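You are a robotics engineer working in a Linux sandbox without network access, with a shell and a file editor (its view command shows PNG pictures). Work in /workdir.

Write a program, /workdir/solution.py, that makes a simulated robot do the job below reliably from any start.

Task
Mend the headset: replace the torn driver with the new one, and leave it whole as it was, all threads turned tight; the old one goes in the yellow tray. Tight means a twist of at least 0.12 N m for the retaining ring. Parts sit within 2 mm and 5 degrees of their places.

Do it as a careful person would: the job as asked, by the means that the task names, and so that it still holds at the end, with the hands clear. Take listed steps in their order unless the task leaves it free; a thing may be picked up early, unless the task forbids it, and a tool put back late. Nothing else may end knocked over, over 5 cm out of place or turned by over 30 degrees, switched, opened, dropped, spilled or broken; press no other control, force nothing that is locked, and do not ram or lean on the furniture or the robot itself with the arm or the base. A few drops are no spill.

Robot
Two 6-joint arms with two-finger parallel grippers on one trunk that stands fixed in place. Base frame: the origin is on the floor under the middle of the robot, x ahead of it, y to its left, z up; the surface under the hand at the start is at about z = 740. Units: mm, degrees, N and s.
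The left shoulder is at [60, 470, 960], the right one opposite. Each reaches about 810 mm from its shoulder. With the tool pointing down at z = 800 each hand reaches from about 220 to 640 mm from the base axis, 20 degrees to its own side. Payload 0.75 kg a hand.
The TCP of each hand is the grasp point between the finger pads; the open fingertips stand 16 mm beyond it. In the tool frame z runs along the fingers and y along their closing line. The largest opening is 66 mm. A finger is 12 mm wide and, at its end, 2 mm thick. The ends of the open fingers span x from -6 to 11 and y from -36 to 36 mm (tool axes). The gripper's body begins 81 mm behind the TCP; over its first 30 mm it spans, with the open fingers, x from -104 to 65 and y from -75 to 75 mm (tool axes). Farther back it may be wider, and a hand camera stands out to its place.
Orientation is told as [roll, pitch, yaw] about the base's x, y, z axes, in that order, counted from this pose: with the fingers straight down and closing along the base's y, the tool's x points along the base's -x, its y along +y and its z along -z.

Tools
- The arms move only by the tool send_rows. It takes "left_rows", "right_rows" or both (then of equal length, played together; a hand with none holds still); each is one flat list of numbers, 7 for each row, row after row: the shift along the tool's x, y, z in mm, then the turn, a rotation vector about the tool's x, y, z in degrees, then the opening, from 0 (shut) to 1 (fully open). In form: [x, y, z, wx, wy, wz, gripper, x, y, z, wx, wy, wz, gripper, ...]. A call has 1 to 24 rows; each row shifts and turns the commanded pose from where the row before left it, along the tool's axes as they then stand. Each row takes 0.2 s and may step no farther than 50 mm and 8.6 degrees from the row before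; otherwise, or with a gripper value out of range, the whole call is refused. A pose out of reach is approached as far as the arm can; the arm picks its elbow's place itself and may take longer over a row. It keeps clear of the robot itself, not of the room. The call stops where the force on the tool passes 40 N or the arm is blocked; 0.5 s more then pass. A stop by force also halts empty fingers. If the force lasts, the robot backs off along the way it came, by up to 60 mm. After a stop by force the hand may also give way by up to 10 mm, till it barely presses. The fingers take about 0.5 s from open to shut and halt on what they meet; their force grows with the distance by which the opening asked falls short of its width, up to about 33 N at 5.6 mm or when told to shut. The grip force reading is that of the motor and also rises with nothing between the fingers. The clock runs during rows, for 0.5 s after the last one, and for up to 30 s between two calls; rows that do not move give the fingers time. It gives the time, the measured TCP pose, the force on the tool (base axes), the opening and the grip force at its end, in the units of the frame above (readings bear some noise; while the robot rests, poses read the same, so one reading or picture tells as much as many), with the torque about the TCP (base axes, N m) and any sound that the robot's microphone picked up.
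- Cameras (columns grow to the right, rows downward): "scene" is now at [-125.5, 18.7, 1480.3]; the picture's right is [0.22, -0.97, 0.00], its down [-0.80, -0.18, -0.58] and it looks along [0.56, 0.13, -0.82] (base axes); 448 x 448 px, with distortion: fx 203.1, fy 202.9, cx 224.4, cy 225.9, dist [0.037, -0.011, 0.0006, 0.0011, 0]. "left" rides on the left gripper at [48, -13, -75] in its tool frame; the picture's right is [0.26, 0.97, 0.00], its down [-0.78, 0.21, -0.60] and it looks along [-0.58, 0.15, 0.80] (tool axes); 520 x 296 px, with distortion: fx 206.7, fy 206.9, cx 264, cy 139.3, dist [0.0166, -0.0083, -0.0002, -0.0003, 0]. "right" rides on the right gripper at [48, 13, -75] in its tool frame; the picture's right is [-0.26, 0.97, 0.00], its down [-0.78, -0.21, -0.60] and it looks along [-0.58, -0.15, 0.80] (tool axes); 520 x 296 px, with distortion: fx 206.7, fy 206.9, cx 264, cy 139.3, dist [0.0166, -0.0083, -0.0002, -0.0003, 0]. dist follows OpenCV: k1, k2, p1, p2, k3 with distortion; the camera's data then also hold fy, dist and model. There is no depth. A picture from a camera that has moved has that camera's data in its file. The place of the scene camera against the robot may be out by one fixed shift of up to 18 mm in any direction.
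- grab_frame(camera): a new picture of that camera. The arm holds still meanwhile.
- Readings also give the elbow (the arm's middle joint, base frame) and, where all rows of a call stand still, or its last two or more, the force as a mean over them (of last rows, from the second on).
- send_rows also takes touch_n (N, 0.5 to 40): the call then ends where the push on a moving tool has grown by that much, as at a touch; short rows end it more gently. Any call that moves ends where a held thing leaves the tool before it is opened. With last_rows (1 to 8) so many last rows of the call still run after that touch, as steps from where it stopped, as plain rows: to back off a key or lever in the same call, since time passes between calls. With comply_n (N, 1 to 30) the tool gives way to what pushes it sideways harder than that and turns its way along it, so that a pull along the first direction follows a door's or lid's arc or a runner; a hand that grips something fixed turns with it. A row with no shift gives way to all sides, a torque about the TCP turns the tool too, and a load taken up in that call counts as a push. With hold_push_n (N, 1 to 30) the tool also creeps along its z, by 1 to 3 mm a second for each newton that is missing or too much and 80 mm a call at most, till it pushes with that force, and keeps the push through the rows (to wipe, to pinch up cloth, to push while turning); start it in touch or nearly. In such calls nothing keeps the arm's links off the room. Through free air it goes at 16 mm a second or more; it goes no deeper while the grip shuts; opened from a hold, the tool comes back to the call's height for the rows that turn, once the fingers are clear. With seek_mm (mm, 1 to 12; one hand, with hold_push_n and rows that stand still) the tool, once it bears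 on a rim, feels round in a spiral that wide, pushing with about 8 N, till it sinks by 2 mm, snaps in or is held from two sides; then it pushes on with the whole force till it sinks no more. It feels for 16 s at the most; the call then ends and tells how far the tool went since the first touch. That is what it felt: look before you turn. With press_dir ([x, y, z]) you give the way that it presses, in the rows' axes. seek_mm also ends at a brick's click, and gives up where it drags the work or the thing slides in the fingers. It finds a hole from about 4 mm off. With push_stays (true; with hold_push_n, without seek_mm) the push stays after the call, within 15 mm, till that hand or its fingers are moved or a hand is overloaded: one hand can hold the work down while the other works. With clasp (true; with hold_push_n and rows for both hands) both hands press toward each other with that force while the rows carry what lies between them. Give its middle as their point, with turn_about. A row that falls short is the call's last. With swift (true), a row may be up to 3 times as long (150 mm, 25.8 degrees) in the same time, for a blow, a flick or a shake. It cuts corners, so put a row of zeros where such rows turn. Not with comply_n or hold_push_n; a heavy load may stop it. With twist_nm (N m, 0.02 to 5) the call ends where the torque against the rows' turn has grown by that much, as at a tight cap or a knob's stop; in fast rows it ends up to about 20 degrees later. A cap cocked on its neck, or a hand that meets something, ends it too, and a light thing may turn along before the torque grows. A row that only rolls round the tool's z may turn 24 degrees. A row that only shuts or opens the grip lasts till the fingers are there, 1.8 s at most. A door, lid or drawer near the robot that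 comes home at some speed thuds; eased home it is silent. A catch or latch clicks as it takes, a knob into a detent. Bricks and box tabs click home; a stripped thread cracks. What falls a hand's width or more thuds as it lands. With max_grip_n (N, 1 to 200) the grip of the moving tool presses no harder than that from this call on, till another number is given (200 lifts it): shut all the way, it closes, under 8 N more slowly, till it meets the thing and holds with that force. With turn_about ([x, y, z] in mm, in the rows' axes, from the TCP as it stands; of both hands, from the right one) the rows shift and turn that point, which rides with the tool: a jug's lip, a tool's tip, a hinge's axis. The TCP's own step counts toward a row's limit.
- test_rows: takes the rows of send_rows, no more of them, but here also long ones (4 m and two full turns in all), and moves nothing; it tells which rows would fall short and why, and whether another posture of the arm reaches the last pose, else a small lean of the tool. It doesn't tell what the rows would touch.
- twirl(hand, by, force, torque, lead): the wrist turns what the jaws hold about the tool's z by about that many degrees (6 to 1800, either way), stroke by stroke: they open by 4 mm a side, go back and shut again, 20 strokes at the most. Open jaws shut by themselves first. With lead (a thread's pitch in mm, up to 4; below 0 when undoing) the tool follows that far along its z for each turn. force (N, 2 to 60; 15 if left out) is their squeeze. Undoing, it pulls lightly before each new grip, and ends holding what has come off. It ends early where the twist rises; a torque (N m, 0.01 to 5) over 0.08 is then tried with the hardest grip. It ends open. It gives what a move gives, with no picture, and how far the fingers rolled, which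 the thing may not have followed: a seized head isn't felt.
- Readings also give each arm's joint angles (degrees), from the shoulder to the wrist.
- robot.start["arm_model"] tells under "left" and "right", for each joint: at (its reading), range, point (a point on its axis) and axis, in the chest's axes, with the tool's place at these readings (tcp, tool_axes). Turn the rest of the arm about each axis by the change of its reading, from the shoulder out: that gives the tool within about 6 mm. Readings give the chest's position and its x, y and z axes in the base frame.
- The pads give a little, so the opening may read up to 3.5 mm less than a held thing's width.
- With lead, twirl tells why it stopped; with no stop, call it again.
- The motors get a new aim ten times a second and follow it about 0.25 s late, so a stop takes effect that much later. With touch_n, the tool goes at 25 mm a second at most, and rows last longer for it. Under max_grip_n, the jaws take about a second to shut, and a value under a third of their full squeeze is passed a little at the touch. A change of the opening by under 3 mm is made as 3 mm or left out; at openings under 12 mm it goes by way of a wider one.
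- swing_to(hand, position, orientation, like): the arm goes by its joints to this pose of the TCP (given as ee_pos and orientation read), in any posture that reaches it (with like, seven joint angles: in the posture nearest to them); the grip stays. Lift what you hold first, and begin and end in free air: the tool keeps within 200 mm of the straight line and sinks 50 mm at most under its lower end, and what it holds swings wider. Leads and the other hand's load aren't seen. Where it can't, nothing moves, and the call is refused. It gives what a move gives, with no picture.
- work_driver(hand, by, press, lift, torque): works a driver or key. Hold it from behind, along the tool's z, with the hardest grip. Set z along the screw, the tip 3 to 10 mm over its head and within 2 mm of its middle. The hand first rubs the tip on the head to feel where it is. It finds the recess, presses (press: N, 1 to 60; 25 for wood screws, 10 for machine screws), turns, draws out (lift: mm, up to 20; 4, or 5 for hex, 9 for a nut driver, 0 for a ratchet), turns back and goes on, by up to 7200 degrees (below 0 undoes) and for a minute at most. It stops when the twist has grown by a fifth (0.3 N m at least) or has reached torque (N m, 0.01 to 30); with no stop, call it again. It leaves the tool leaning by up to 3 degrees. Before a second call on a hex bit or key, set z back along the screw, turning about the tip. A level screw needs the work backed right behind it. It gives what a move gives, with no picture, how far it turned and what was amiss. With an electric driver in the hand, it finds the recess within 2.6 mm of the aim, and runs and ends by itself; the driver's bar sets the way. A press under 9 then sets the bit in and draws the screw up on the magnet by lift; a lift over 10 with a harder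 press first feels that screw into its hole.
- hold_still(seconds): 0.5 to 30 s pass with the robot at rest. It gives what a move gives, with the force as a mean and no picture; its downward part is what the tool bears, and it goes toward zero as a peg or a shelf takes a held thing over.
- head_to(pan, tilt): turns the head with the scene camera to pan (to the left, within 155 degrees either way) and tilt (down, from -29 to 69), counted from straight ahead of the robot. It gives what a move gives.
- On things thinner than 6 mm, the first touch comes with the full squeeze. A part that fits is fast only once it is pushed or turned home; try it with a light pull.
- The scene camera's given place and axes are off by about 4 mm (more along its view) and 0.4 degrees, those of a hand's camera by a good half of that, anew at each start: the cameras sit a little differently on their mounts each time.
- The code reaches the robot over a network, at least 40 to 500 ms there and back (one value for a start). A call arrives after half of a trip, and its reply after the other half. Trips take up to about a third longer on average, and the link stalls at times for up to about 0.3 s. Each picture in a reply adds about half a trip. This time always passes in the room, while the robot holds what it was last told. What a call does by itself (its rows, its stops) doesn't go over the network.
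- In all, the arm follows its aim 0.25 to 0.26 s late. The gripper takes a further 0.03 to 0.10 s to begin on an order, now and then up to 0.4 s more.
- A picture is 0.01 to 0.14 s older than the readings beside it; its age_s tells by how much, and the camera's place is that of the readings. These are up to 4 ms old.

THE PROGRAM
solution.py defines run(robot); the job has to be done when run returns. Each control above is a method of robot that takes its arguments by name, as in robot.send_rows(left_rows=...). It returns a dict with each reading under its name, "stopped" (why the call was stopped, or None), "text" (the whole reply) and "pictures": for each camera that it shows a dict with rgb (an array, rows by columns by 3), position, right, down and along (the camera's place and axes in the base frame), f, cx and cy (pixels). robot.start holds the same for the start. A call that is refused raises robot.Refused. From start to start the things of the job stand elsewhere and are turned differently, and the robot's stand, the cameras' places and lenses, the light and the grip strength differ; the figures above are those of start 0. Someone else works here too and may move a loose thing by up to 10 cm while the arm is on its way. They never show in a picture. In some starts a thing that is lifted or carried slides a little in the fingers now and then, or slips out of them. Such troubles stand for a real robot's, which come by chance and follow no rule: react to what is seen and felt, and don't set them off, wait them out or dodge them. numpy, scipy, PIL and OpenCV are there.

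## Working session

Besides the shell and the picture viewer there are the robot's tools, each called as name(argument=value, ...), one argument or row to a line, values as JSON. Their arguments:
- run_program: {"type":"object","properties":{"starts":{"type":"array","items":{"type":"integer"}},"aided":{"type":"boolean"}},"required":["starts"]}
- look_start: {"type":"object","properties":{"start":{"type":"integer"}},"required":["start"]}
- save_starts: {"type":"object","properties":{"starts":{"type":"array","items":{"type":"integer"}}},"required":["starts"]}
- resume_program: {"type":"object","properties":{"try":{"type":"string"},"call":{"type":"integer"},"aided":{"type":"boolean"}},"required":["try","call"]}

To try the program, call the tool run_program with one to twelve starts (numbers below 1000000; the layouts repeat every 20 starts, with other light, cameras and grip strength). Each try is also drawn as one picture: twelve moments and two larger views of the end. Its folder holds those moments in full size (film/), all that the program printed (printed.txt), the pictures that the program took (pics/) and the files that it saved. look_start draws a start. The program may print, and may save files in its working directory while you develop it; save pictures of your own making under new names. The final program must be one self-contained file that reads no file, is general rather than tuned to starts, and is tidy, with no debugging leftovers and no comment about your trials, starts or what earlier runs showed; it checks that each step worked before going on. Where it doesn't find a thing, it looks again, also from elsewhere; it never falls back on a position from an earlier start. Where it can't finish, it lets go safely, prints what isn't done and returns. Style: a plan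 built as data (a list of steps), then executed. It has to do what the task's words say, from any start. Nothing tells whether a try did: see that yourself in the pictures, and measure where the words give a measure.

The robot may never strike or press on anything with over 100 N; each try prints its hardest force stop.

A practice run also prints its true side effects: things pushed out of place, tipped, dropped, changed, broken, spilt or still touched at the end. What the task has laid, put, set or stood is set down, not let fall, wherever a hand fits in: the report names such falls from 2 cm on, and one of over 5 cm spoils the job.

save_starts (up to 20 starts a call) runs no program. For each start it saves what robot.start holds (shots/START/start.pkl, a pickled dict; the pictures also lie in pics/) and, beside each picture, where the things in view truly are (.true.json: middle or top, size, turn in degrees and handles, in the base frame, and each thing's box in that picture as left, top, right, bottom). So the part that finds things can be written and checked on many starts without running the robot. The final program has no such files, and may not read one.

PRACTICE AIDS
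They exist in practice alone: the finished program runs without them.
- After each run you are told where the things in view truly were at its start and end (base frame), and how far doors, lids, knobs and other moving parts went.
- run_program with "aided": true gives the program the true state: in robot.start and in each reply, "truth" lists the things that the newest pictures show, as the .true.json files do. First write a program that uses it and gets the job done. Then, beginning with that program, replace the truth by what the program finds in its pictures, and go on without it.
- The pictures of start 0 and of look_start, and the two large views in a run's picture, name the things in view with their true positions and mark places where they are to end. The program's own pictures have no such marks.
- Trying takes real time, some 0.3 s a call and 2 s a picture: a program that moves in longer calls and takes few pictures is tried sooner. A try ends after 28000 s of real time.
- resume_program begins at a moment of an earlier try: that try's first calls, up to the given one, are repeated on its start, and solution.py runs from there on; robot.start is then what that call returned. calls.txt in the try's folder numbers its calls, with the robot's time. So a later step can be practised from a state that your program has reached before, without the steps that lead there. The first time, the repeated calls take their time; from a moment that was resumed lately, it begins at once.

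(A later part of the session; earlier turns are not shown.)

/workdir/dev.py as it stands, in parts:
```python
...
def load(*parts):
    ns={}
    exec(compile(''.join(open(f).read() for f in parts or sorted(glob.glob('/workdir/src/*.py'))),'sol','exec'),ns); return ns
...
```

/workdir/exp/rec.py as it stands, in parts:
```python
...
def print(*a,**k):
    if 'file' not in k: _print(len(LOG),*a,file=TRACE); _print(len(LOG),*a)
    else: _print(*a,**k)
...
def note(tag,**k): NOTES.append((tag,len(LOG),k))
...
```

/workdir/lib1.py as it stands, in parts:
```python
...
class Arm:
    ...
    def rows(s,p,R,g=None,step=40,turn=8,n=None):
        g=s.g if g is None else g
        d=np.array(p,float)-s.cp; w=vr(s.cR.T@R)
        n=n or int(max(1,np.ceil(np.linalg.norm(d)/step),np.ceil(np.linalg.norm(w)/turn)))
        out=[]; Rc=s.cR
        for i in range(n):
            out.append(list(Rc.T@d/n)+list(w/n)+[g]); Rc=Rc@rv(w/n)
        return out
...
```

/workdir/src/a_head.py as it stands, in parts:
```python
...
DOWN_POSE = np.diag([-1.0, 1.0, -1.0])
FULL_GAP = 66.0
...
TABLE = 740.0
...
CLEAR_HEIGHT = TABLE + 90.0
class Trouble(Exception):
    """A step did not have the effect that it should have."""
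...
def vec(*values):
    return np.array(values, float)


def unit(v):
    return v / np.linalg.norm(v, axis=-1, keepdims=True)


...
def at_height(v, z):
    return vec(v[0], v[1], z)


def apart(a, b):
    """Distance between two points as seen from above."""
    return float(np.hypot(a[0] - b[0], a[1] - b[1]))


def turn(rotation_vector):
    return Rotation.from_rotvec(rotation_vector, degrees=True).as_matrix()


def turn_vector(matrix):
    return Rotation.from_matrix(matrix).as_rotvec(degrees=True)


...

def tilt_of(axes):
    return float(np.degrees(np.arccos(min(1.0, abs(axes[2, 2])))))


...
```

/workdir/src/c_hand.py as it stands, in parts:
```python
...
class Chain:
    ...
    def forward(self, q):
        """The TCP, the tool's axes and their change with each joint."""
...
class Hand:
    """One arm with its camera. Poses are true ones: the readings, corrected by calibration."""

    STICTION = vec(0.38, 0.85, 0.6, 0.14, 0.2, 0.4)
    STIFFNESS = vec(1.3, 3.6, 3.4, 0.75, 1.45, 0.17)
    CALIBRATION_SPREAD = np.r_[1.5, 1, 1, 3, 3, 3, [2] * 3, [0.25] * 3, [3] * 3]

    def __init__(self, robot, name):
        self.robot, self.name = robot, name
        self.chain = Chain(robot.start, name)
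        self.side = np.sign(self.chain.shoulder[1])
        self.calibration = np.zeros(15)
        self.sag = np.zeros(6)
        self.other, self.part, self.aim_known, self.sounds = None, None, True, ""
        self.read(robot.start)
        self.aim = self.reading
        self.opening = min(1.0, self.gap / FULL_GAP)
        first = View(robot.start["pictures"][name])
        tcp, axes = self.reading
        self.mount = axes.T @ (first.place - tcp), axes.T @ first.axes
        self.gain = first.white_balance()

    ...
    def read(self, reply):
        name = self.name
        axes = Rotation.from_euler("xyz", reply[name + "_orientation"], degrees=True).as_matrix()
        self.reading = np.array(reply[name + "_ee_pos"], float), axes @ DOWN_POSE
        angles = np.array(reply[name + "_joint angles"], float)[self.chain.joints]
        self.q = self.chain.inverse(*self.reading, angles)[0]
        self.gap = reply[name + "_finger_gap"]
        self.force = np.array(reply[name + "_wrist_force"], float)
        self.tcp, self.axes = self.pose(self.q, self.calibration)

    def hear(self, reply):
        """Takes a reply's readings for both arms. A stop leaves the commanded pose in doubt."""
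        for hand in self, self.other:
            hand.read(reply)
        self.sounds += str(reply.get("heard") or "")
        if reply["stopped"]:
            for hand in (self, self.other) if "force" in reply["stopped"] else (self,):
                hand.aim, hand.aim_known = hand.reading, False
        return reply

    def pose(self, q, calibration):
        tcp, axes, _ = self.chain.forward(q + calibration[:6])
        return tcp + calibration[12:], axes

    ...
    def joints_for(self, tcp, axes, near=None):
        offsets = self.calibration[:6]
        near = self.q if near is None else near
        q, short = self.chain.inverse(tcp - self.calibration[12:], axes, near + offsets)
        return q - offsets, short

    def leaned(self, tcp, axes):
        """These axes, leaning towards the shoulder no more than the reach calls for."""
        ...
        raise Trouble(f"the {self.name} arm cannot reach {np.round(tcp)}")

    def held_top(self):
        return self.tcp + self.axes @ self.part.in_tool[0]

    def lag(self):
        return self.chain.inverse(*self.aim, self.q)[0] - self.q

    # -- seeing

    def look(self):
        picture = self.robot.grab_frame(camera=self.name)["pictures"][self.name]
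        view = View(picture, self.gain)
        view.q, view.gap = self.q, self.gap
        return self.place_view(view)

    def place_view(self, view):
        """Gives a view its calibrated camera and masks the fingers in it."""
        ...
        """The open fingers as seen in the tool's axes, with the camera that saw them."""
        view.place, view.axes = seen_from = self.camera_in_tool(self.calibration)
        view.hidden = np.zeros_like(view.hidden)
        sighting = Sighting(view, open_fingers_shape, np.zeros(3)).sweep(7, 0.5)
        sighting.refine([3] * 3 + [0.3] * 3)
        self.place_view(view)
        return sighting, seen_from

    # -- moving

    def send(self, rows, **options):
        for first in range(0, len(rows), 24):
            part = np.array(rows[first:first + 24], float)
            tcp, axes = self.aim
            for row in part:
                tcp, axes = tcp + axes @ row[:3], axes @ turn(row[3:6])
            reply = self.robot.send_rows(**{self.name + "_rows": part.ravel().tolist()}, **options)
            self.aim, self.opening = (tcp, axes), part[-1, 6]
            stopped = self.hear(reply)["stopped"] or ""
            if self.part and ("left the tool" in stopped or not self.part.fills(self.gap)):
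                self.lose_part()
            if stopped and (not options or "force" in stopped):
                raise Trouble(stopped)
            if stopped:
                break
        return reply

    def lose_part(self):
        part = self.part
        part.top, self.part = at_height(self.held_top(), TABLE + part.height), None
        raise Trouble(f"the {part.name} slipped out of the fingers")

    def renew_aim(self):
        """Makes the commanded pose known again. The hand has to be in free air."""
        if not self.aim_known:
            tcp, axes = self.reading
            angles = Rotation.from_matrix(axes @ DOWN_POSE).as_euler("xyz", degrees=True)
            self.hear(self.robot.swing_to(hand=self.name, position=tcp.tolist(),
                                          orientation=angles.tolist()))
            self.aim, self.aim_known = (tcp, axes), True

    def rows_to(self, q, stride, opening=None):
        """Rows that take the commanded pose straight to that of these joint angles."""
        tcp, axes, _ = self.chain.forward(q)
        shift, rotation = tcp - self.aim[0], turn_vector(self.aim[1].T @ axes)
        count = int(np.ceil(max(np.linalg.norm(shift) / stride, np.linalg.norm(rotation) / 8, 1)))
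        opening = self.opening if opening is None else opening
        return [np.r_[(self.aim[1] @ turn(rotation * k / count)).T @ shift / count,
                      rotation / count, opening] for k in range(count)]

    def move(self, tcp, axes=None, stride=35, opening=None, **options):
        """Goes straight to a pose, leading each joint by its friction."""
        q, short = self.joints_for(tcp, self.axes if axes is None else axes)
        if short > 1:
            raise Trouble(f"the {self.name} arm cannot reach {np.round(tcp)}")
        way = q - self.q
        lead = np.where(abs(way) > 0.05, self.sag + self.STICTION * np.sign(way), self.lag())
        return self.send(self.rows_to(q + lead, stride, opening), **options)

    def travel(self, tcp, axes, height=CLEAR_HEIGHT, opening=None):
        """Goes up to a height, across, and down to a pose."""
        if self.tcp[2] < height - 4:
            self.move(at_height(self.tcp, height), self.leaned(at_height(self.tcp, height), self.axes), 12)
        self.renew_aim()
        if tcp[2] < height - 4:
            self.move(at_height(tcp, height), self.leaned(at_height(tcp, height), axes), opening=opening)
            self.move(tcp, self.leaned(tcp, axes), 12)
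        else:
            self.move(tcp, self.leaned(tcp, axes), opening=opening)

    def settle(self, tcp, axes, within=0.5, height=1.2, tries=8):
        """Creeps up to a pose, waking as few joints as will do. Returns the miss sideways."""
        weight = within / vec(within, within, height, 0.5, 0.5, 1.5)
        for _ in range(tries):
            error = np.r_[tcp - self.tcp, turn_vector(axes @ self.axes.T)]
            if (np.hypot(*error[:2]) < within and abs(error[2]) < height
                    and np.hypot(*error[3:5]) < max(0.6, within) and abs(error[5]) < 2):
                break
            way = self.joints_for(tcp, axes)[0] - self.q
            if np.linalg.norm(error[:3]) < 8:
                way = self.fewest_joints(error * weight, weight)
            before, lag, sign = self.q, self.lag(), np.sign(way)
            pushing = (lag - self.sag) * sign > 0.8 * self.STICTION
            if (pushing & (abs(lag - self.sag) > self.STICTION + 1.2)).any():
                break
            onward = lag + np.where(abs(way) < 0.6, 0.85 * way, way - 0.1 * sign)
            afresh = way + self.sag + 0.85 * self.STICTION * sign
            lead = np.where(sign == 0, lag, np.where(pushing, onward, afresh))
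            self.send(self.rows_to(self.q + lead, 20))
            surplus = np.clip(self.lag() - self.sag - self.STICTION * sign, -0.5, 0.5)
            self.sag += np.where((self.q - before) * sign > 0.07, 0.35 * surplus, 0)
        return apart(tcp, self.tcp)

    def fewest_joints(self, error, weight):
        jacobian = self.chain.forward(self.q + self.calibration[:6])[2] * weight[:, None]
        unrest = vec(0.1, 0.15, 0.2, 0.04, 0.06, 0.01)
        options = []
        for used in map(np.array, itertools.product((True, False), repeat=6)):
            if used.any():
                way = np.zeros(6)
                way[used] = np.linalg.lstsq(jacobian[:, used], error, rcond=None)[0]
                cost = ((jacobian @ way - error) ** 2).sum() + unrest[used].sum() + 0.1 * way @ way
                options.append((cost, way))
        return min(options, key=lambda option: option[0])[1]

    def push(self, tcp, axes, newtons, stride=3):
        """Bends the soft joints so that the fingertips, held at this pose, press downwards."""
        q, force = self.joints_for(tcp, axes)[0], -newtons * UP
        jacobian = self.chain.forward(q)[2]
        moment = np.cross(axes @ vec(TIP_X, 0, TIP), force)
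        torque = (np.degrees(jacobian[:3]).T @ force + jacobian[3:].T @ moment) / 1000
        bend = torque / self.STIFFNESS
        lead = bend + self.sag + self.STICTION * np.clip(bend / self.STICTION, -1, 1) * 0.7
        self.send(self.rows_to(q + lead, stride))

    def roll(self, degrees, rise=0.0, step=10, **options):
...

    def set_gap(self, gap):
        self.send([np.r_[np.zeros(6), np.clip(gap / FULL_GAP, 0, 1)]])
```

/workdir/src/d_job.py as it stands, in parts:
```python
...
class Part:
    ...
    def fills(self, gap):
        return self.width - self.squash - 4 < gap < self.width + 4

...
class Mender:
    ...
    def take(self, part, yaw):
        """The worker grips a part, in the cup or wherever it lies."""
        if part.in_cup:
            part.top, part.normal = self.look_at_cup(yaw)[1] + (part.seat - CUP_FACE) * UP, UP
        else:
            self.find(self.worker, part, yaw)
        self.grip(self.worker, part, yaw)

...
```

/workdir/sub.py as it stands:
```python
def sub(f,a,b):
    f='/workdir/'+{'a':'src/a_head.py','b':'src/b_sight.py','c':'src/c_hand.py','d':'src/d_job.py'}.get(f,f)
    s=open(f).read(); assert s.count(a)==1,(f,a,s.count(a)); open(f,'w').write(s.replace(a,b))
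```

```bash
cd /workdir && cat src/b_sight.py
```

```text
# ---------------------------------------------------------------- pictures

WOOD = vec(190, 155, 120)
CHANNELS = {"red": vec(1, -1.6, 0.6), "warm": vec(1, 0, -1), "light": vec(1, 1, 1) / 3}


def sample(image, uv, outside=np.nan):
    return ndimage.map_coordinates(image, [uv[..., 1], uv[..., 0]], order=1, cval=outside)


class View:
    """A picture with the place and axes of its camera."""

    def __init__(self, picture, gain=1.0):
        self.rgb = np.asarray(picture["rgb"], np.float32) * np.float32(gain)
        self.place = np.array(picture["position"], float)
        self.axes = nearest_rotation(np.array([picture[k] for k in ("right", "down", "along")]).T)
        self.focal = vec(picture["f"], picture.get("fy", picture["f"]))
        self.middle = vec(picture["cx"], picture["cy"])
        self.lens = np.array(picture.get("dist", np.zeros(5)), float)
        self.hidden = np.zeros(self.rgb.shape[:2], np.float32)
        self.channels = {}

    def channel(self, name):
        if name not in self.channels:
            self.channels[name] = (self.rgb @ CHANNELS[name]).astype(np.float32)
        return self.channels[name]

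    def pixel(self, local):
        depth = np.maximum(local[..., 2], 1e-3)
        x, y = np.clip(local[..., 0] / depth, -2, 2), np.clip(local[..., 1] / depth, -2, 2)
        k1, k2, p1, p2, k3 = self.lens
        r = np.minimum(x * x + y * y, 3.0)
        swell = 1 + r * (k1 + r * (k2 + r * k3))
        bent = np.stack([x * swell + 2 * p1 * x * y + p2 * (r + 2 * x * x),
                         y * swell + 2 * p2 * x * y + p1 * (r + 2 * y * y)], -1)
        return bent * self.focal + self.middle

    def project(self, points):
        return self.pixel((points - self.place) @ self.axes)

    def on_plane(self, uv, z):
        """Where the rays through these pixels meet the level z."""
        uv = np.asarray(uv, float)
        ray = np.concatenate([(uv - self.middle) / self.focal, np.ones(uv.shape[:-1] + (1,))], -1)
        for _ in range(6):
            ray[..., :2] += (uv - self.pixel(ray)) / self.focal
        ray = ray @ self.axes.T
        return self.place + ray * ((z - self.place[2]) / np.minimum(ray[..., 2:], -1e-3))

    def hide(self, points, margin=3):
        """Marks the part of the picture that the hull of these points covers."""
        mask = np.zeros(self.hidden.shape, np.uint8)
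        cv2.fillConvexPoly(mask, cv2.convexHull(np.round(self.project(points)).astype(np.int32)), 1)
        mask = cv2.dilate(mask, np.ones((2 * margin + 1,) * 2, np.uint8))
        self.hidden = np.maximum(self.hidden, mask)

    def white_balance(self):
        """The gains that give the table's wood its usual colour."""
        x, y = np.meshgrid(np.arange(260, 560, 4.0), np.arange(-350, 500, 4.0))
        uv = self.project(np.stack([x.ravel(), y.ravel(), np.full(x.size, TABLE)], -1))
        colours = np.stack([sample(self.rgb[..., k], uv) for k in range(3)], -1)
        colours = colours[np.isfinite(colours[:, 0])]
        colours = colours[(colours[:, 0] > 1.2 * colours[:, 2]) & (colours[:, 0] > 70)]
        return WOOD / np.median(colours, axis=0) if len(colours) > 50 else np.ones(3)


def scene_view(reply):
    picture = reply["pictures"]["scene"]
    return View(picture, View(picture).white_balance())


# ---------------------------------------------------------------- outlines
# A shape is a function of the eye's place (in the shape's own axes) that gives its visible
# edges: (points, outward directions, tangents, colour channel, sign of the outward step).

def rim(profile, eye, channel, sign, centre=(0, 0, 0), hole=False, keep=None, count=72):
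    """The silhouette of a round body with a profile of (radius, height) pairs."""
    profile = np.array(profile, float)
    angle = np.arange(count) * 2 * np.pi / count
    outward = np.stack([np.cos(angle), np.sin(angle), np.zeros(count)], -1)
    eye = eye - centre
    facing = outward @ eye
    slope = (profile[:, 0] - facing[:, None]) / np.maximum(eye[2] - profile[:, 1], 1.0)
    edge = profile[slope.argmin(1) if hole else slope.argmax(1)]
    points = centre + edge[:, :1] * outward + edge[:, 1:] * UP
    use = np.ones(count, bool) if keep is None else (facing > keep[0]) & (facing < keep[1])
    return points[use], outward[use], np.cross(UP, outward)[use], channel, sign


def quarter(radius, height, across, up):
    angle = np.radians(np.linspace(0, 90, 10))
    return np.stack([radius + across * np.cos(angle), height + up * np.sin(angle)], -1)


FAR = 1e4
PAD_OUTSIDE = quarter(42.9, -9.8, 6.1, 9.8)


def closed_cup_shape(eye, centre=(0, 0, 0)):
    """A cup with ring and pad, from the middle of the ring's top."""
    return [rim([(25.9, 0)], eye, "red", -1, centre, keep=(-FAR, 20)),
            rim([(17.1, 0)], eye, "red", 1, centre, keep=(17, FAR)),
            rim(PAD_OUTSIDE + [0, PAD_TOP - RING_TOP], eye, "warm", 1, centre, keep=(-FAR, 45))]


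def headset_shape(eye):
    return [edge for side in (-1, 1)
            for edge in closed_cup_shape(eye, vec(0, side * CUP_SPACING / 2, 0))]


def cup_face_shape(eye):
    """A cup without its pad, from the middle of its circle of dots."""
    dots = [rim([(2.35, 0)], eye, "light", -1, 36.43 * bearing(angle), count=8)[:3]
            for angle in range(10, 360, 20)]
    return [(*map(np.vstack, zip(*dots)), "light", -1),
            rim([(43.9, -0.7)], eye, "warm", 1, keep=(-FAR, 30))]


def ring_shape(eye):
    return [rim([(25.9, 0)], eye, "red", -1, keep=(-FAR, 22)),
            rim([(17.03, 0)], eye, "red", 1, keep=(17, FAR)),
            rim([(17.03, -0.4)], eye, "red", 1, keep=(-FAR, 5))]


def new_driver_shape(eye):
    return [rim([(20, 0)], eye, "light", -1),
            rim([(17.06, 0)], eye, "warm", -1, keep=(17, FAR)),
            rim([(17.36, 0)], eye, "light", 1, keep=(-FAR, 10))]


def torn_driver_shape(eye):
    return [rim([(20, 0), (20, -10)], eye, "warm", 1)]


def torn_driver_on_cup_shape(eye):
    return [rim([(20, 0)], eye, "light", -1), rim([(17.36, 0)], eye, "light", 1, keep=(-FAR, 10))]


def pad_on_cup_shape(eye):
    return [rim(np.vstack([PAD_OUTSIDE, PAD_OUTSIDE * [1, -1] - [0, 26]]), eye, "warm", 1, count=120)]


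def pad_shape(eye):
    return pad_on_cup_shape(eye) + [rim([(28.7, -7)], eye, "warm", -1, keep=(20, FAR))]


def finger_corners(gap, side, length):
    """The wedge at the end of a finger, in the tool's axes."""
    return np.array([[x, side * y, TIP - back] for back in (0, length)
                     for x in (-1.92 - 0.355 * back, 7.87 + 0.2 * back)
                     for y in (gap / 2 + 0.04 + 0.097 * back, gap / 2 + 2.25 + 0.437 * back)])


def finger_root(gap, side):
    return np.array([[x, side * (gap / 2 + y), z] for x, y, z in itertools.product(
        (-25, 24), (4, 43), (-36, -52))])


def open_fingers_shape(eye):
    edges = []
    for side in (-1, 1):
        corners = finger_corners(FULL_GAP, side, 24)
        seen = (corners - eye)[:, :2] / (corners - eye)[:, 2:]
        hull = cv2.convexHull(seen.astype(np.float32), returnPoints=False)[:, 0]
        for i, j in zip(hull, np.roll(hull, 1)):
            if min(i, j) > 3 or i ^ j == 1:
                continue
            part = np.linspace(0.25, 0.75, 6) if max(i, j) < 4 else np.linspace(0.12, 0.88, 14)
            points = corners[i] + part[:, None] * (corners[j] - corners[i])
            tangent = unit(corners[j] - corners[i])
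            outward = unit(np.cross(tangent, points[0] - eye))
            outward *= np.sign(outward @ (points[0] - corners.mean(0)))
            edges.append((points, np.tile(outward, (len(part), 1)),
                          np.tile(tangent, (len(part), 1)), "light", 1))
    return edges


class Sighting:
    """A shape's pose as fitted to a picture, and how well the picture bears it out."""

    def __init__(self, view, shape, centre, axes=np.eye(3)):
        self.view, self.shape = view, shape
        self.centre, self.axes = np.array(centre, float), axes
        self.matched, self.share, self.information = 0, 0.0, np.zeros((6, 6))

    def edges(self):
        """The shape's edges: points in the room, their pixels and normals in the picture."""
        view = self.view
        for points, outward, tangent, channel, sign in self.shape(
                self.axes.T @ (view.place - self.centre)):
            if not len(points):
                continue
            points = self.centre + points @ self.axes.T
            uv = view.project(points)
            along = view.project(points + 0.1 * tangent @ self.axes.T) - uv
            normal = unit(np.stack([along[:, 1], -along[:, 0]], -1) + 1e-9)
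            out = view.project(points + 0.1 * outward @ self.axes.T) - uv
            normal *= np.where((normal * out).sum(1) < 0, -1, 1)[:, None]
            yield points, uv, normal, channel, sign

    def sweep(self, reach, step=1.5):
        """Moves the shape within its own plane to where its edges match best."""
        span = np.arange(-reach, reach + step / 2, step)
        shifts = np.array([(x, y, 0) for x in span for y in span if np.hypot(x, y) <= reach])
        shifts = shifts @ self.axes.T
        score = np.zeros(len(shifts))
        height, width = self.view.hidden.shape
        for points, _, normal, channel, sign in self.edges():
            slopes = [ndimage.gaussian_filter(self.view.channel(channel), 1.6, order=order)
                      * (1 - self.view.hidden) for order in ((0, 1), (1, 0))]
            points, normal = points[::2], normal[::2]
            uv = np.round(self.view.project(points + shifts[:, None])).astype(int)
            u, v = np.clip(uv[..., 0], 0, width - 1), np.clip(uv[..., 1], 0, height - 1)
            step_up = sign * (slopes[0][v, u] * normal[:, 0] + slopes[1][v, u] * normal[:, 1])
            score += (np.tanh(step_up / 6) * (u == uv[..., 0]) * (v == uv[..., 1])).sum(1)
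        self.centre = self.centre + shifts[score.argmax()]
        return self

    def matches(self, window):
        """For each edge point in sight, the strongest step of colour across it."""
        offsets = np.arange(-window - 2, window + 2.01, 0.25)
        found, expected = [np.zeros((0, 7))], 0
        for points, uv, normal, channel, sign in self.edges():
            line = uv[:, None] + offsets[:, None] * normal[:, None]
            along = np.stack([-normal[:, 1], normal[:, 0]], -1)[:, None]
            image = self.view.channel(channel)
            values = np.mean([sample(image, line + k * along) for k in (-1, 0, 1)], 0)
            in_sight = np.isfinite(values).all(1) & (sample(self.view.hidden, uv, 1) < 0.01)
            slope = np.nan_to_num(4 * sign * ndimage.gaussian_filter1d(values, 3, order=1))
            best = slope[:, 7:-7].argmax(1) + 7
            before, peak, after = (slope[np.arange(len(uv)), best + k] for k in (-1, 0, 1))
            good = in_sight & (peak > 3.5) & (peak >= before) & (peak >= after)
            shift = offsets[best] + (before - after) / 8 / np.minimum(before - 2 * peak + after, -1e-6)
            found.append(np.hstack([points, uv + shift[:, None] * normal, normal])[good])
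            expected += in_sight.sum()
        return np.vstack(found), expected

    def refine(self, spread, windows=(5, 3, 2, 2)):
        """Fits the pose; spread says how far each of its six parts is likely to be out."""
        prior = np.diag(1 / np.array(spread, float) ** 2)
        moved = np.zeros(6)
        for window in windows:
            found, expected = self.matches(window)
            points, target, normal = found[:, :3], found[:, 3:5], found[:, 5:]

            def miss(change):
                shifted = self.centre + change[:3] + (points - self.centre) @ turn(change[3:]).T
                return ((self.view.project(shifted) - target) * normal).sum(1)

            start = miss(np.zeros(6))
            slope = np.array([(miss(0.01 * e) - start) / 0.01 for e in np.eye(6)]).T
            change = np.zeros(6)
            for scale in (1.0, 0.5, 0.3, 0.2, 0.2):
                weight = 1 / (1 + ((start + slope @ change) / (scale * window)) ** 2) / 0.6 ** 2
                self.information = slope.T @ (slope * weight[:, None])
                change = -np.linalg.solve(self.information + prior,
                                          slope.T @ (start * weight) + prior @ moved)
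            self.matched = int((abs(miss(change)) < 0.8).sum())
            self.share = self.matched / max(expected, 1)
            self.centre, self.axes = self.centre + change[:3], turn(change[3:]) @ self.axes
            moved += change
        return self

    def sure(self, count=40, share=0.6):
        return self.matched >= count and self.share >= share


# ---------------------------------------------------------------- looking over the table
# A pattern says what a thing looks like from above: (colour, from radius, to radius, weight).

CLOSED_CUP = ("red", 19, 25, 0.6), ("grey", 33, 45, 0.4)
ANY_CUP = (("grey", 31, 42, 1),)


def ramp(value, low, high):
    return np.clip((value - low) / (high - low), 0, 1)


class Map:
    """A view laid flat on one level, with each cell's likeness to the colours of the job."""

    CELL = 2.5
    GRID = np.stack(np.meshgrid(np.arange(150, 640, CELL), np.arange(-640, 640, CELL),
                                indexing="ij"), -1)

    def __init__(self, view, z):
        self.points = np.dstack([self.GRID, np.full(self.GRID.shape[:2], float(z))])
        uv = view.project(self.points)
        in_front = (self.points - view.place) @ view.axes[:, 2] > 30
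        self.seen = (in_front & (sample(view.hidden, uv, 1) < 0.01)).astype(np.float32)
        red, green, blue = (np.log(sample(ndimage.gaussian_filter(view.rgb[..., k], 0.6), uv, 0) + 8)
                            for k in range(3))
        colours = {"red": ramp(red - green + 0.3 * (blue - green), 0.2, 0.4),
                   "gold": ramp(green - blue, 0.36, 0.55),
                   "blue": ramp(blue - red, 0.15, 0.4)}
        plain = np.clip(1 - sum(colours.values()), 0, 1)
        colours["wood"] = plain * ramp(red - blue, 0.18, 0.28) * ramp(np.exp(red), 85, 115)
        colours["grey"] = plain - colours["wood"]
        colours["yellowness"] = green - blue
        self.colours = {name: value * self.seen for name, value in colours.items()}

    def at(self, values, points):
        cell = (np.asarray(points)[..., :2] - self.GRID[0, 0]) / self.CELL
        return sample(values, cell[..., ::-1], 0)

    def match(self, pattern):
        """How well the pattern fits at each cell, from 0 to 1."""
        score = 0
        for colour, inner, outer, weight in pattern:
            span = np.arange(-(outer // self.CELL), outer // self.CELL + 1) * self.CELL
            radius = np.hypot(span[:, None], span)
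            kernel = ((radius >= inner) & (radius <= outer)).astype(np.float32)
            total, seen = (cv2.filter2D(layer, -1, kernel / kernel.sum())
                           for layer in (self.colours[colour], self.seen))
            score = score + weight * total / np.maximum(seen, 0.7)
        return score

    def distance(self, point):
        return np.linalg.norm(self.GRID - point[:2], axis=-1)

    def share_around(self, colour, point, radius):
        """How much of a circle round a point has this colour, as far as it is seen."""
        circle = np.array([point + radius * bearing(angle) for angle in range(0, 360, 10)])
        return self.at(self.colours[colour], circle).sum() / max(self.at(self.seen, circle).sum(), 6)

    def best(self, pattern, near, avoid):
        """The place not far from near that fits the pattern best, or None."""
        distance = self.distance(near)
        score = self.match(pattern) * (distance < 300) * (self.distance(avoid) > 45)
        cell = np.unravel_index((score - distance / 2000).argmax(), score.shape)
        return self.points[cell] if score[cell] > 0.6 else None

    def cups(self, way=None):
        """The good cup and the other one, or None. Way leads roughly from the first to the second."""
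        closed = self.match(CLOSED_CUP)
        other = closed if way is None else self.match(ANY_CUP)
        angles = np.arange(0, 360, 3) if way is None else heading(way) + np.arange(-39, 40, 3)
        firsts = self.points[closed > max(0.55, closed.max() - 0.15)]
        if not len(firsts):
            return None
        seconds = firsts[:, None] + CUP_SPACING * np.array([bearing(angle) for angle in angles])
        score = self.at(closed, firsts)[:, None] + self.at(other, seconds)
        i, j = np.unravel_index(score.argmax(), score.shape)
        pair = [firsts[i], seconds[i, j]]
        if way is None:
            pair.sort(key=lambda cup: -self.at(self.match((("yellowness", 0, 11, 1),)), [cup])[0])
        return pair if score[i, j] > 1.2 else None

    def tray(self, colour):
        """The middle of the tray of this colour and the heading of its long side, or None."""
        patches, count = ndimage.label(ndimage.binary_opening(self.colours[colour] > 0.5, iterations=2))
        trays = []
        for label in range(1, count + 1):
            cells = self.GRID[patches == label]
            middle, size, angle = cv2.minAreaRect(cells.astype(np.float32))
            if 85 < min(size) < 135 and 105 < max(size) < 165:
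                trays.append((at_height(middle, TRAY_FLOOR), angle + 90 * (size[1] > size[0])))
        return min(trays, key=lambda tray: abs(tray[0][1]), default=None)

    def room(self):
        """How far each cell is from anything that is not bare table."""
        bare = ndimage.median_filter(self.colours["wood"], 3) > 0.5
        return ndimage.distance_transform_edt(bare) * self.CELL
```

```bash
cd /workdir && cat mk.sh sub.py tr.sh exp/rec.py raw.py lags.py show.py sv.py; ls runs
```

```text
#!/bin/bash
# mk.sh dev [extra] | final
cd /workdir
if [ "$1" = final ]; then cat src/*.py > solution.py; else cat src/*.py exp/rec.py $2 > solution.py; fi
python3 -m pyflakes solution.py 2>/dev/null; python3 -m py_compile solution.py
def sub(f,a,b):
    f='/workdir/'+{'a':'src/a_head.py','b':'src/b_sight.py','c':'src/c_hand.py','d':'src/d_job.py'}.get(f,f)
    s=open(f).read(); assert s.count(a)==1,(f,a,s.count(a)); open(f,'w').write(s.replace(a,b))
#!/bin/bash
# tr.sh RUN from to
awk -v a=$2 -v b=$3 '$1>=a && $1<=b' /workdir/runs/$1/trace.txt | sed -e 's/  */ /g' -e 's/\[ /[/g' | cut -c1-${4:-190}

# ---- development harness
import pickle, time, traceback, sys
np.set_printoptions(precision=2,suppress=True,linewidth=220)
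LOG=[]; NOTES=[]; TRACE=open('trace.txt','w'); STATE={}
def trace(*a): print(len(LOG),*a,file=TRACE); TRACE.flush()
_print=print
def print(*a,**k):
    if 'file' not in k: _print(len(LOG),*a,file=TRACE); _print(len(LOG),*a)
    else: _print(*a,**k)
def extra(o): return [l[:300] for l in o['text'].split('\n') if not l.startswith(('t:','left_','right_','chest','head pan','left joints','right joints','stops so far'))]
class Rec:
    def __init__(s,r): s._r=r; s.start=r.start; s.Refused=r.Refused; s.last=r.start; s.truth=r.start.get('truth'); STATE['r']=s
    def __getattr__(s,n):
        f=getattr(s._r,n)
        def call(**k):
            o=f(**k); LOG.append((n,k,o))
            if 'truth' in o and o.get('pictures'): s.truth=o['truth']
            if 'left_ee_pos' in o:
                s.last=o
                if extra(o): trace('   reply',n,extra(o))
            return o
        return call
def note(tag,**k): NOTES.append((tag,len(LOG),k))
def state(H): return '%s p %s tilt %.1f lag %s F %s Tz %s gap %s'%(H.name[0],H.tcp.round(1),tilt_of(H.axes),H.lag(),H.force,STATE['r'].last[H.name+'_torque'][2],H.gap)
def wrap(cls,name,after):
    f=getattr(cls,name)
    def g(s,*a,**k):
        n=len(LOG); o=f(s,*a,**k); after(s,o,n,*a,**k); return o
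    setattr(cls,name,g)
def short_truth():
    T=STATE['r'].truth or []
    c=[t for t in T if t['name']=='good driver']
    return ' '.join('%s%s/%d/%d'%(t['name'].split()[0][:4],[int(x) for x in t['centre']],t['yaw'],t['tilt']) for t in T if 'centre' in t and t['name'] in ('retaining ring','ear pad','new driver','torn driver') and not (c and apart(c[0]['centre'],t['centre'])<3)).replace(', ',',')
def on_look(H,v,n):
    note('snap look',hand=H.name,q=H.q,gap=H.gap,cal=H.calibration.copy()); v.index=len(LOG); trace('look',H.name[0],H.tcp.round(1),short_truth())
wrap(Hand,'look',on_look)
def on_refine(s,o,n,*a,**k):
    note('sight',index=getattr(s.view,'index',0),shape=s.shape.__name__,centre=s.centre,axes=s.axes,hidden=np.packbits(s.view.hidden>0))
    trace('     sight',s.shape.__name__[:-6],s.matched,round(s.share,2),s.centre,turn_vector(upright(s.axes[:,2]).T)[:2].round(1))
def on_refine2(s,o,n,*a,**k):
    if not STATE.get('quiet'): on_refine(s,o,n)
wrap(Sighting,'refine',on_refine2)
_sight=Part.sight
def sight(p,*a,**k):
    STATE['quiet']=1; o=_sight(p,*a,**k); STATE['quiet']=0
    if o: on_refine(o,o,0)
    else: trace('     sight',p.name,None)
    return o
Part.sight=sight
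wrap(Hand,'settle',lambda H,o,n,tcp,*a,**k:trace('  settle',len(LOG)-n,'calls, err',H.tcp-tcp))
wrap(Hand,'push',lambda H,o,n,tcp,ax,F,*a,**k:trace('  push',F,'err',H.tcp-tcp,state(H)))
wrap(Hand,'set_gap',lambda H,o,n,g,**k:trace('  gap',round(g),state(H)) if g==0 else None)
wrap(Hand,'calibrate',lambda H,o,n,*a:trace('  cal',H.calibration,o))
wrap(Hand,'roll',lambda H,o,n,d,*a,**k:trace('  roll',round(d),'yaw %.1f'%heading(-H.axes[:,0]),state(H)) if H.opening==0 else None)
wrap(Mender,'seated',lambda s,o,n,p,*a,**k:trace('  seated',p.name,o))
wrap(Mender,'free_spot',lambda s,o,n,*a,**k:trace('  spot',o,'cup',s.cup))
_run=run
def run(robot):
    try: _run(Rec(robot))
    except Exception: traceback.print_exc(file=sys.stdout)
    pickle.dump((robot.start,LOG,NOTES),open('log.pkl','wb'))
import pickle,sys,numpy as np
s,LOG,N=pickle.load(open(f'runs/{sys.argv[1]}/log.pkl','rb'))
for i in range(int(sys.argv[2]),int(sys.argv[3])+1):
    n,k,o=LOG[i-1]
    if 'left_ee_pos' in o:
        h=[x[0] for x in k if x.endswith('_rows')]; r=sum(len(v)//7 for x,v in k.items() if x.endswith('_rows'))
        print(i,n[:4],h and h[0],r,'t',o['t'],*[f"{a[0].upper()} {o[a+'_ee_pos']} F{o[a+'_wrist_force']} g{o[a+'_finger_gap']}".replace(', ',' ') for a in (sys.argv[4:] or ['left','right'])],o['stopped'] or '',o.get('heard') or '')
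from dev import *
import sys
def series(run,name):
    s,LOG,N=pickle.load(open(f'runs/{run}/log.pkl','rb'))
    H=Hand(Fake(s),name); aim=H.aim; qa=H.q; out=[]
    for i,(n,k,o) in enumerate(LOG):
        if 'left_ee_pos' not in o: continue
        rows=np.reshape(k.get(name+'_rows',[]),(-1,7)); path=[qa]
        tcp,axes=aim
        for row in rows:
            tcp,axes=tcp+axes@row[:3],axes@turn(row[3:6]); path.append(H.chain.inverse(tcp,axes,path[-1])[0])
        aim=tcp,axes
        q0=H.q; H.read(o)
        if o['stopped']: break
        if len(rows):
            out.append(dict(i=i+1,q0=q0,q=H.q,qa0=qa,qa=path[-1],path=np.array(path),n=len(rows),F=H.force,T=np.array(o[name+'_torque']),R=H.reading[1],gap=H.gap,p=H.reading[0],rows=rows,t=o['t']))
        qa=path[-1]
    return out
if __name__=='__main__':
    for d in series(sys.argv[1],sys.argv[2]):
        if int(sys.argv[3])<=d['i']<=int(sys.argv[4]): print(d['i'],d['n'],'da',d['qa']-d['qa0'],'dq',d['q']-d['q0'],'lag',d['qa']-d['q'],'q',d['q'].round(0) if d['n']>1 else '')
import sys
from dev import *
def frames(run):
    s,LOG,N=pickle.load(open(f'runs/{run}/log.pkl','rb'))
    return s,LOG,[(tag[5:],i,k) for tag,i,k in N if tag.startswith('snap ')]
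def view_of(s,LOG,i,k):
    r=Fake(s); H=Hand(r,k['hand']); H.calibration=k['cal']; H.q=k['q']; H.gap=k['gap']; r.next=LOG[i-1][2]; return H,H.look()
if __name__=='__main__':
    s,LOG,F=frames(sys.argv[1])
    if len(sys.argv)==2: print([(i,t,k['hand'][0]) for t,i,k in F]); sys.exit()
    cols=int(sys.argv[2]); sc=float(sys.argv[3]); box=eval(sys.argv[4]); ims=[]
    for i in map(int,sys.argv[5:]):
        im=list(LOG[i-1][2]['pictures'].values())[0]['rgb']
        if box: im=im[box[1]:box[3],box[0]:box[2]]
        im=cv2.resize(np.ascontiguousarray(im),None,fx=sc,fy=sc,interpolation=cv2.INTER_CUBIC); cv2.putText(im,str(i),(3,14),0,.5,(255,255,0),1); ims.append(im)
    sheet(ims,cols)
# sv.py RUN cols scale box idx... : looks with their sightings drawn
from dev import *
from show import frames,view_of
import sys
s,LOG,F=frames(sys.argv[1]); N=pickle.load(open(f'runs/{sys.argv[1]}/log.pkl','rb'))[2]
ims=[]
for i in map(int,sys.argv[5:]):
    k=[k for t,j,k in F if j==i][0]; H,v=view_of(s,LOG,i,k)
    last={k['shape']:k for t,j,k in N if t=='sight' and k['index']==i and k['shape']!='open_fingers_shape'}
    S=[Sighting(v,globals()[n],k['centre'],k['axes']) for n,k in last.items()]
    im=draw(v,S,int(sys.argv[3]),eval(sys.argv[4])).copy(); cv2.putText(im,str(i),(3,14),0,.5,(255,255,0),1); ims.append(im)
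sheet(ims,int(sys.argv[2]))
002_start0
003_start0
003_start3
003_start5
004_start3
005_start3
006_start3
007_start3
008_start3
009_start3
010_start3
011_start3
012_start3
013_start1
013_start14
013_start3
013_start9
```

```bash
cd /workdir && cp -r src src_bak13 && python3 - <<'E'
from sub import sub
sub('c','''    STICTION = vec(0.38, 0.85, 0.6, 0.14, 0.2, 0.4)
''','')
sub('c','''        self.sag = np.zeros(6)
        self.other, self.part, self.aim_known, self.sounds = None, None, True, ""
        self.read(robot.start)
        self.aim = self.reading
''','''        self.bias = np.zeros(6)
        self.other, self.part, self.sounds = None, None, ""
        self.read(robot.start)
        self.aim = self.chain.forward(self.q + 0.85 * self.softness(self.q)[0])[0], DOWN_POSE
''')
sub('c','''        self.tcp, self.axes = self.pose(self.q, self.calibration)

    def hear(self, reply):
        """Takes a reply's readings for both arms. A stop leaves the commanded pose in doubt."""
        for hand in self, self.other:
            hand.read(reply)
        self.sounds += str(reply.get("heard") or "")
        if reply["stopped"]:
            for hand in (self, self.other) if "force" in reply["stopped"] else (self,):
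                hand.aim, hand.aim_known = hand.reading, False
        return reply
''','''        self.twist = -np.dot(reply[name + "_torque"], self.reading[1][:, 2])
        self.tcp, self.axes = self.pose(self.q, self.calibration)

    def hear(self, reply):
        """Takes a reply's readings for both arms. After a stop, each aims at where it is."""
        for hand in self, self.other:
            hand.read(reply)
            if reply["stopped"]:
                hand.aim = hand.reading
        self.sounds += str(reply.get("heard") or "")
        return reply
''')
sub('c','''    # -- seeing
''','''    def softness(self, q):
        """How far each joint trails its aim through the arm's weight, and through friction."""
        lever = self.chain.forward(q)[2][2]
        return (self.bias + vec(0, 0.173 * lever[1] - 0.061 * lever[2], 0.1 * lever[2], 0, 0, 0),
                vec(0.27, 0.3 + 0.056 * abs(lever[1]), 0.45, 0.17, 0.1, 0.35))

    # -- seeing
''')
s=open('src/c_hand.py').read()
a=s.index('    # -- moving'); b=s.index('    def fewest_joints')
s=s[:a]+'''    # -- moving

    def send(self, rows, **options):
        """Plays rows. A stop is trouble unless it was asked for, and so is a lost part."""
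        for first in range(0, len(rows), 24):
            batch = np.array(rows[first:first + 24], float)
            tcp, axes = self.aim
            for row in batch:
                tcp, axes = tcp + axes @ row[:3], axes @ turn(row[3:6])
            reply = self.robot.send_rows(**{self.name + "_rows": batch.ravel().tolist()}, **options)
            self.aim, self.opening = (tcp, axes), batch[-1, 6]
            stopped = self.hear(reply)["stopped"] or ""
            if self.part and ("left the tool" in stopped or not self.part.fills(self.gap)):
                self.lose_part()
            if stopped and ("force" in stopped or not {"twist_nm", "touch_n"} & set(options)):
                raise Trouble(stopped)
            if stopped:
                break
        return reply

    def lose_part(self):
        part = self.part
        part.top, self.part = at_height(self.held_top(), TABLE + part.height), None
        raise Trouble(f"the {part.name} slipped out of the fingers")

    def aim_at(self, postures, stride=48, opening=None, **options):
        """Takes the commanded pose through those of these joint angles."""
        opening = self.opening if opening is None else opening
        rows, (place, turned) = [], self.aim
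        for q in postures:
            tcp, axes, _ = self.chain.forward(q)
            shift, rotation = tcp - place, turn_vector(turned.T @ axes)
            count = steps(shift, stride, rotation, 8.4)
            rows += [np.r_[(turned @ turn(rotation * k / count)).T @ shift / count,
                           rotation / count, opening] for k in range(count)]
            place, turned = tcp, axes
        return self.send(rows, **options)

    def move(self, tcp, axes=None, stride=35, **options):
        """Goes straight to a pose, leading each joint by its sag and its friction."""
        axes = self.axes if axes is None else axes
        shift, rotation = tcp - self.tcp, turn_vector(self.axes.T @ axes)
        count = steps(shift, stride, rotation, 7)
        q, postures = self.q, []
        drag = self.lag() - self.softness(q)[0]
        for share in np.arange(1, count + 1) / count:
            ahead, short = self.joints_for(self.tcp + share * shift, self.axes @ turn(share * rotation), q)
            sag, friction = self.softness(ahead)
            moving = abs(ahead - q) > 0.05
            drag = np.where(moving, friction * np.sign(ahead - q), np.clip(drag, -friction, friction))
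            q = np.where(moving, ahead, q)
            postures.append(q + sag + drag)
        if short > 1:
            raise Trouble(f"the {self.name} arm cannot reach {np.round(tcp)}")
        return self.aim_at(postures, **options)

    def travel(self, tcp, axes, opening=None):
        """Goes up to a clear height, across, and down to a pose."""
        goal = self.leaned(tcp, axes)
        if self.tcp[2] < CLEAR_HEIGHT - 4:
            above = at_height(self.tcp, CLEAR_HEIGHT)
            self.move(above, self.leaned(above, self.axes), 12)
        self.move(tcp, goal, opening=opening)

    def settle(self, tcp, axes, within=0.5, height=1.2, tries=10):
        """Creeps up to a pose, waking as few joints as will do. Returns the miss sideways."""
        weight = within / vec(within, within, height, 0.5, 0.5, 1.5)
        for _ in range(tries):
            error = np.r_[tcp - self.tcp, turn_vector(axes @ self.axes.T)]
            if (np.hypot(*error[:2]) < within and abs(error[2]) < height
                    and np.hypot(*error[3:5]) < max(0.6, within) and abs(error[5]) < 2):
                break
            if self.force @ unit(error[:3] + 1e-9) < -16:
                break
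            way = self.joints_for(tcp, axes)[0] - self.q
            if np.linalg.norm(error[:3]) < 8:
                way = self.fewest_joints(error * weight, weight)
            before, lag, sign = self.q, self.lag(), np.sign(way)
            sag, friction = self.softness(self.q)
            onward = lag + np.where(abs(way) < 0.6, 0.85 * way, way - 0.1 * sign)
            lead = np.where((lag - sag) * sign > 0.9 * friction, onward, way + sag + friction * sign)
            self.aim_at([self.q + np.where(sign == 0, lag, lead)], 20)
            surplus = np.clip(self.lag() - sag - friction * sign, -0.5, 0.5)
            moved = (self.q - before) * sign > 0.07
            self.bias = np.clip(self.bias + 0.25 * surplus * moved, -0.6, 0.6)
        return apart(tcp, self.tcp)

'''+s[b:]
open('src/c_hand.py','w').write(s)
sub('c','''        bend = torque / self.STIFFNESS
        lead = bend + self.sag + self.STICTION * np.clip(bend / self.STICTION, -1, 1) * 0.7
        self.send(self.rows_to(q + lead, stride))
''','''        bend = torque / self.STIFFNESS
        sag, friction = self.softness(q)
        self.aim_at([q + bend + sag + 0.8 * np.clip(bend, -friction, friction)], stride)
''')
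sub('c','''    def set_gap(self, gap):
        self.send([np.r_[np.zeros(6), np.clip(gap / FULL_GAP, 0, 1)]])
''','''    def set_gap(self, gap, squeeze=200):
        self.send([np.r_[np.zeros(6), np.clip(gap / FULL_GAP, 0, 1)]], max_grip_n=squeeze)
''')
sub('a','''def tilt_of(axes):
    return float(np.degrees(np.arccos(min(1.0, abs(axes[2, 2])))))
''','''def steps(shift, stride, rotation, angle):
    """How many equal steps a shift and a turn take."""
    return int(np.ceil(max(np.linalg.norm(shift) / stride, np.linalg.norm(rotation) / angle, 1)))
''')
sub('exp/rec.py','def note(','def tilt_of(axes): return float(np.degrees(np.arccos(min(1.0, abs(axes[2, 2])))))\ndef note(')
E
grep -n "roll\|twist" runs/013_start3/trace.txt | tail -20 | cut -c1-230; python3 - <<'E'
import pickle
s,LOG,N=pickle.load(open('/workdir/runs/013_start3/log.pkl','rb'))
print(s['arm_model']['left']['range'])
print({k for n,k_,o in LOG for k in o})
print([(i,o.get('heard')) for i,(n,k,o) in enumerate(LOG) if o.get('heard')])
print({o['stopped'] for n,k,o in LOG if 'stopped' in o})
E
```

```text
61:62   roll 100 yaw 100.1 l p [363.5 113.2 787.7] tilt 0.4 lag [ 0.1   0.29  0.85  0.21 -0.2  -0.09] F [-1.3  2.1  0.7] Tz -0.15 gap 51.1
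64:69   roll 100 yaw 98.7 l p [362.2 113.5 788.6] tilt 0.1 lag [ 0.13 -1.06  0.7   0.35 -0.12  0.42] F [ 3.7 -3.3  0.5] Tz -0.1 gap 50.3
67:77   roll 100 yaw 99.7 l p [362.4 114.9 788.9] tilt 0.4 lag [ 0.22 -1.05  0.7   0.33 -0.75  0.17] F [ 3.  -2.2 -0.2] Tz -0.12 gap 50.7
70:82   roll 100 yaw 99.3 l p [363.2 115.2 788.8] tilt 0.2 lag [-0.23  0.3   0.73  0.01 -0.94  0.01] F [-1.5  1.8  4.2] Tz -0.14 gap 51.1
165:252   roll -100 yaw 0.2 l p [360.  113.  785.6] tilt 0.3 lag [-0.22  0.9   0.85  0.12 -0.12 -0.74] F [ 0.9 -1.3  5.6] Tz 0.07 gap 51.1
169:260   roll -100 yaw 19.2 l p [360.4 113.4 784.1] tilt 0.4 lag [0. 0. 0. 0. 0. 0.] F [-1.9  3.7 -1. ] Tz -0.32 gap 51.1
171:261   roll -16 yaw 16.2 l p [362.  114.  784.5] tilt 0.4 lag [0. 0. 0. 0. 0. 0.] F [-2.9  2.7 -1.3] Tz -0.01 gap 51.1
[[-175.0, 175.0], [-104.0, 70.0], [0.0, 0.0], [2.0, 178.0], [-175.0, 175.0], [-105.0, 126.0], [-175.0, 175.0]]
{'chest position', 'text', "right joints allow a turn about the tool's z of", 'right_mean force', 'left_ee_pos', 'head pan, tilt', 'stopped in row 4 (left hand)', "left joints allow a turn about the tool's z of", 'right_finger_gap', 'chest axes', 'heard', 'left_grip_force', 'right_wrist_force', 'left_torque', 'truth', 't', 'right_ee_pos', 'stopped in row 21 (left hand)', 'pictures', 'left_joint angles', 'left_wrist_force', 'left_mean force', 'stopped', 'left_finger_gap', 'left_orientation', 'right_joint angles', 'taken', 'right_torque', 'right_grip_force', 'right_elbow', 'left_elbow', 'right_orientation'}
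[(40, 'pop')]
{None, 'stopped in row 4 (left hand): the torque grew by the amount asked; the commanded pose is now the measured one', 'stopped in row 21 (left hand): the torque grew by the amount asked; the commanded pose is now the measured one'}
```

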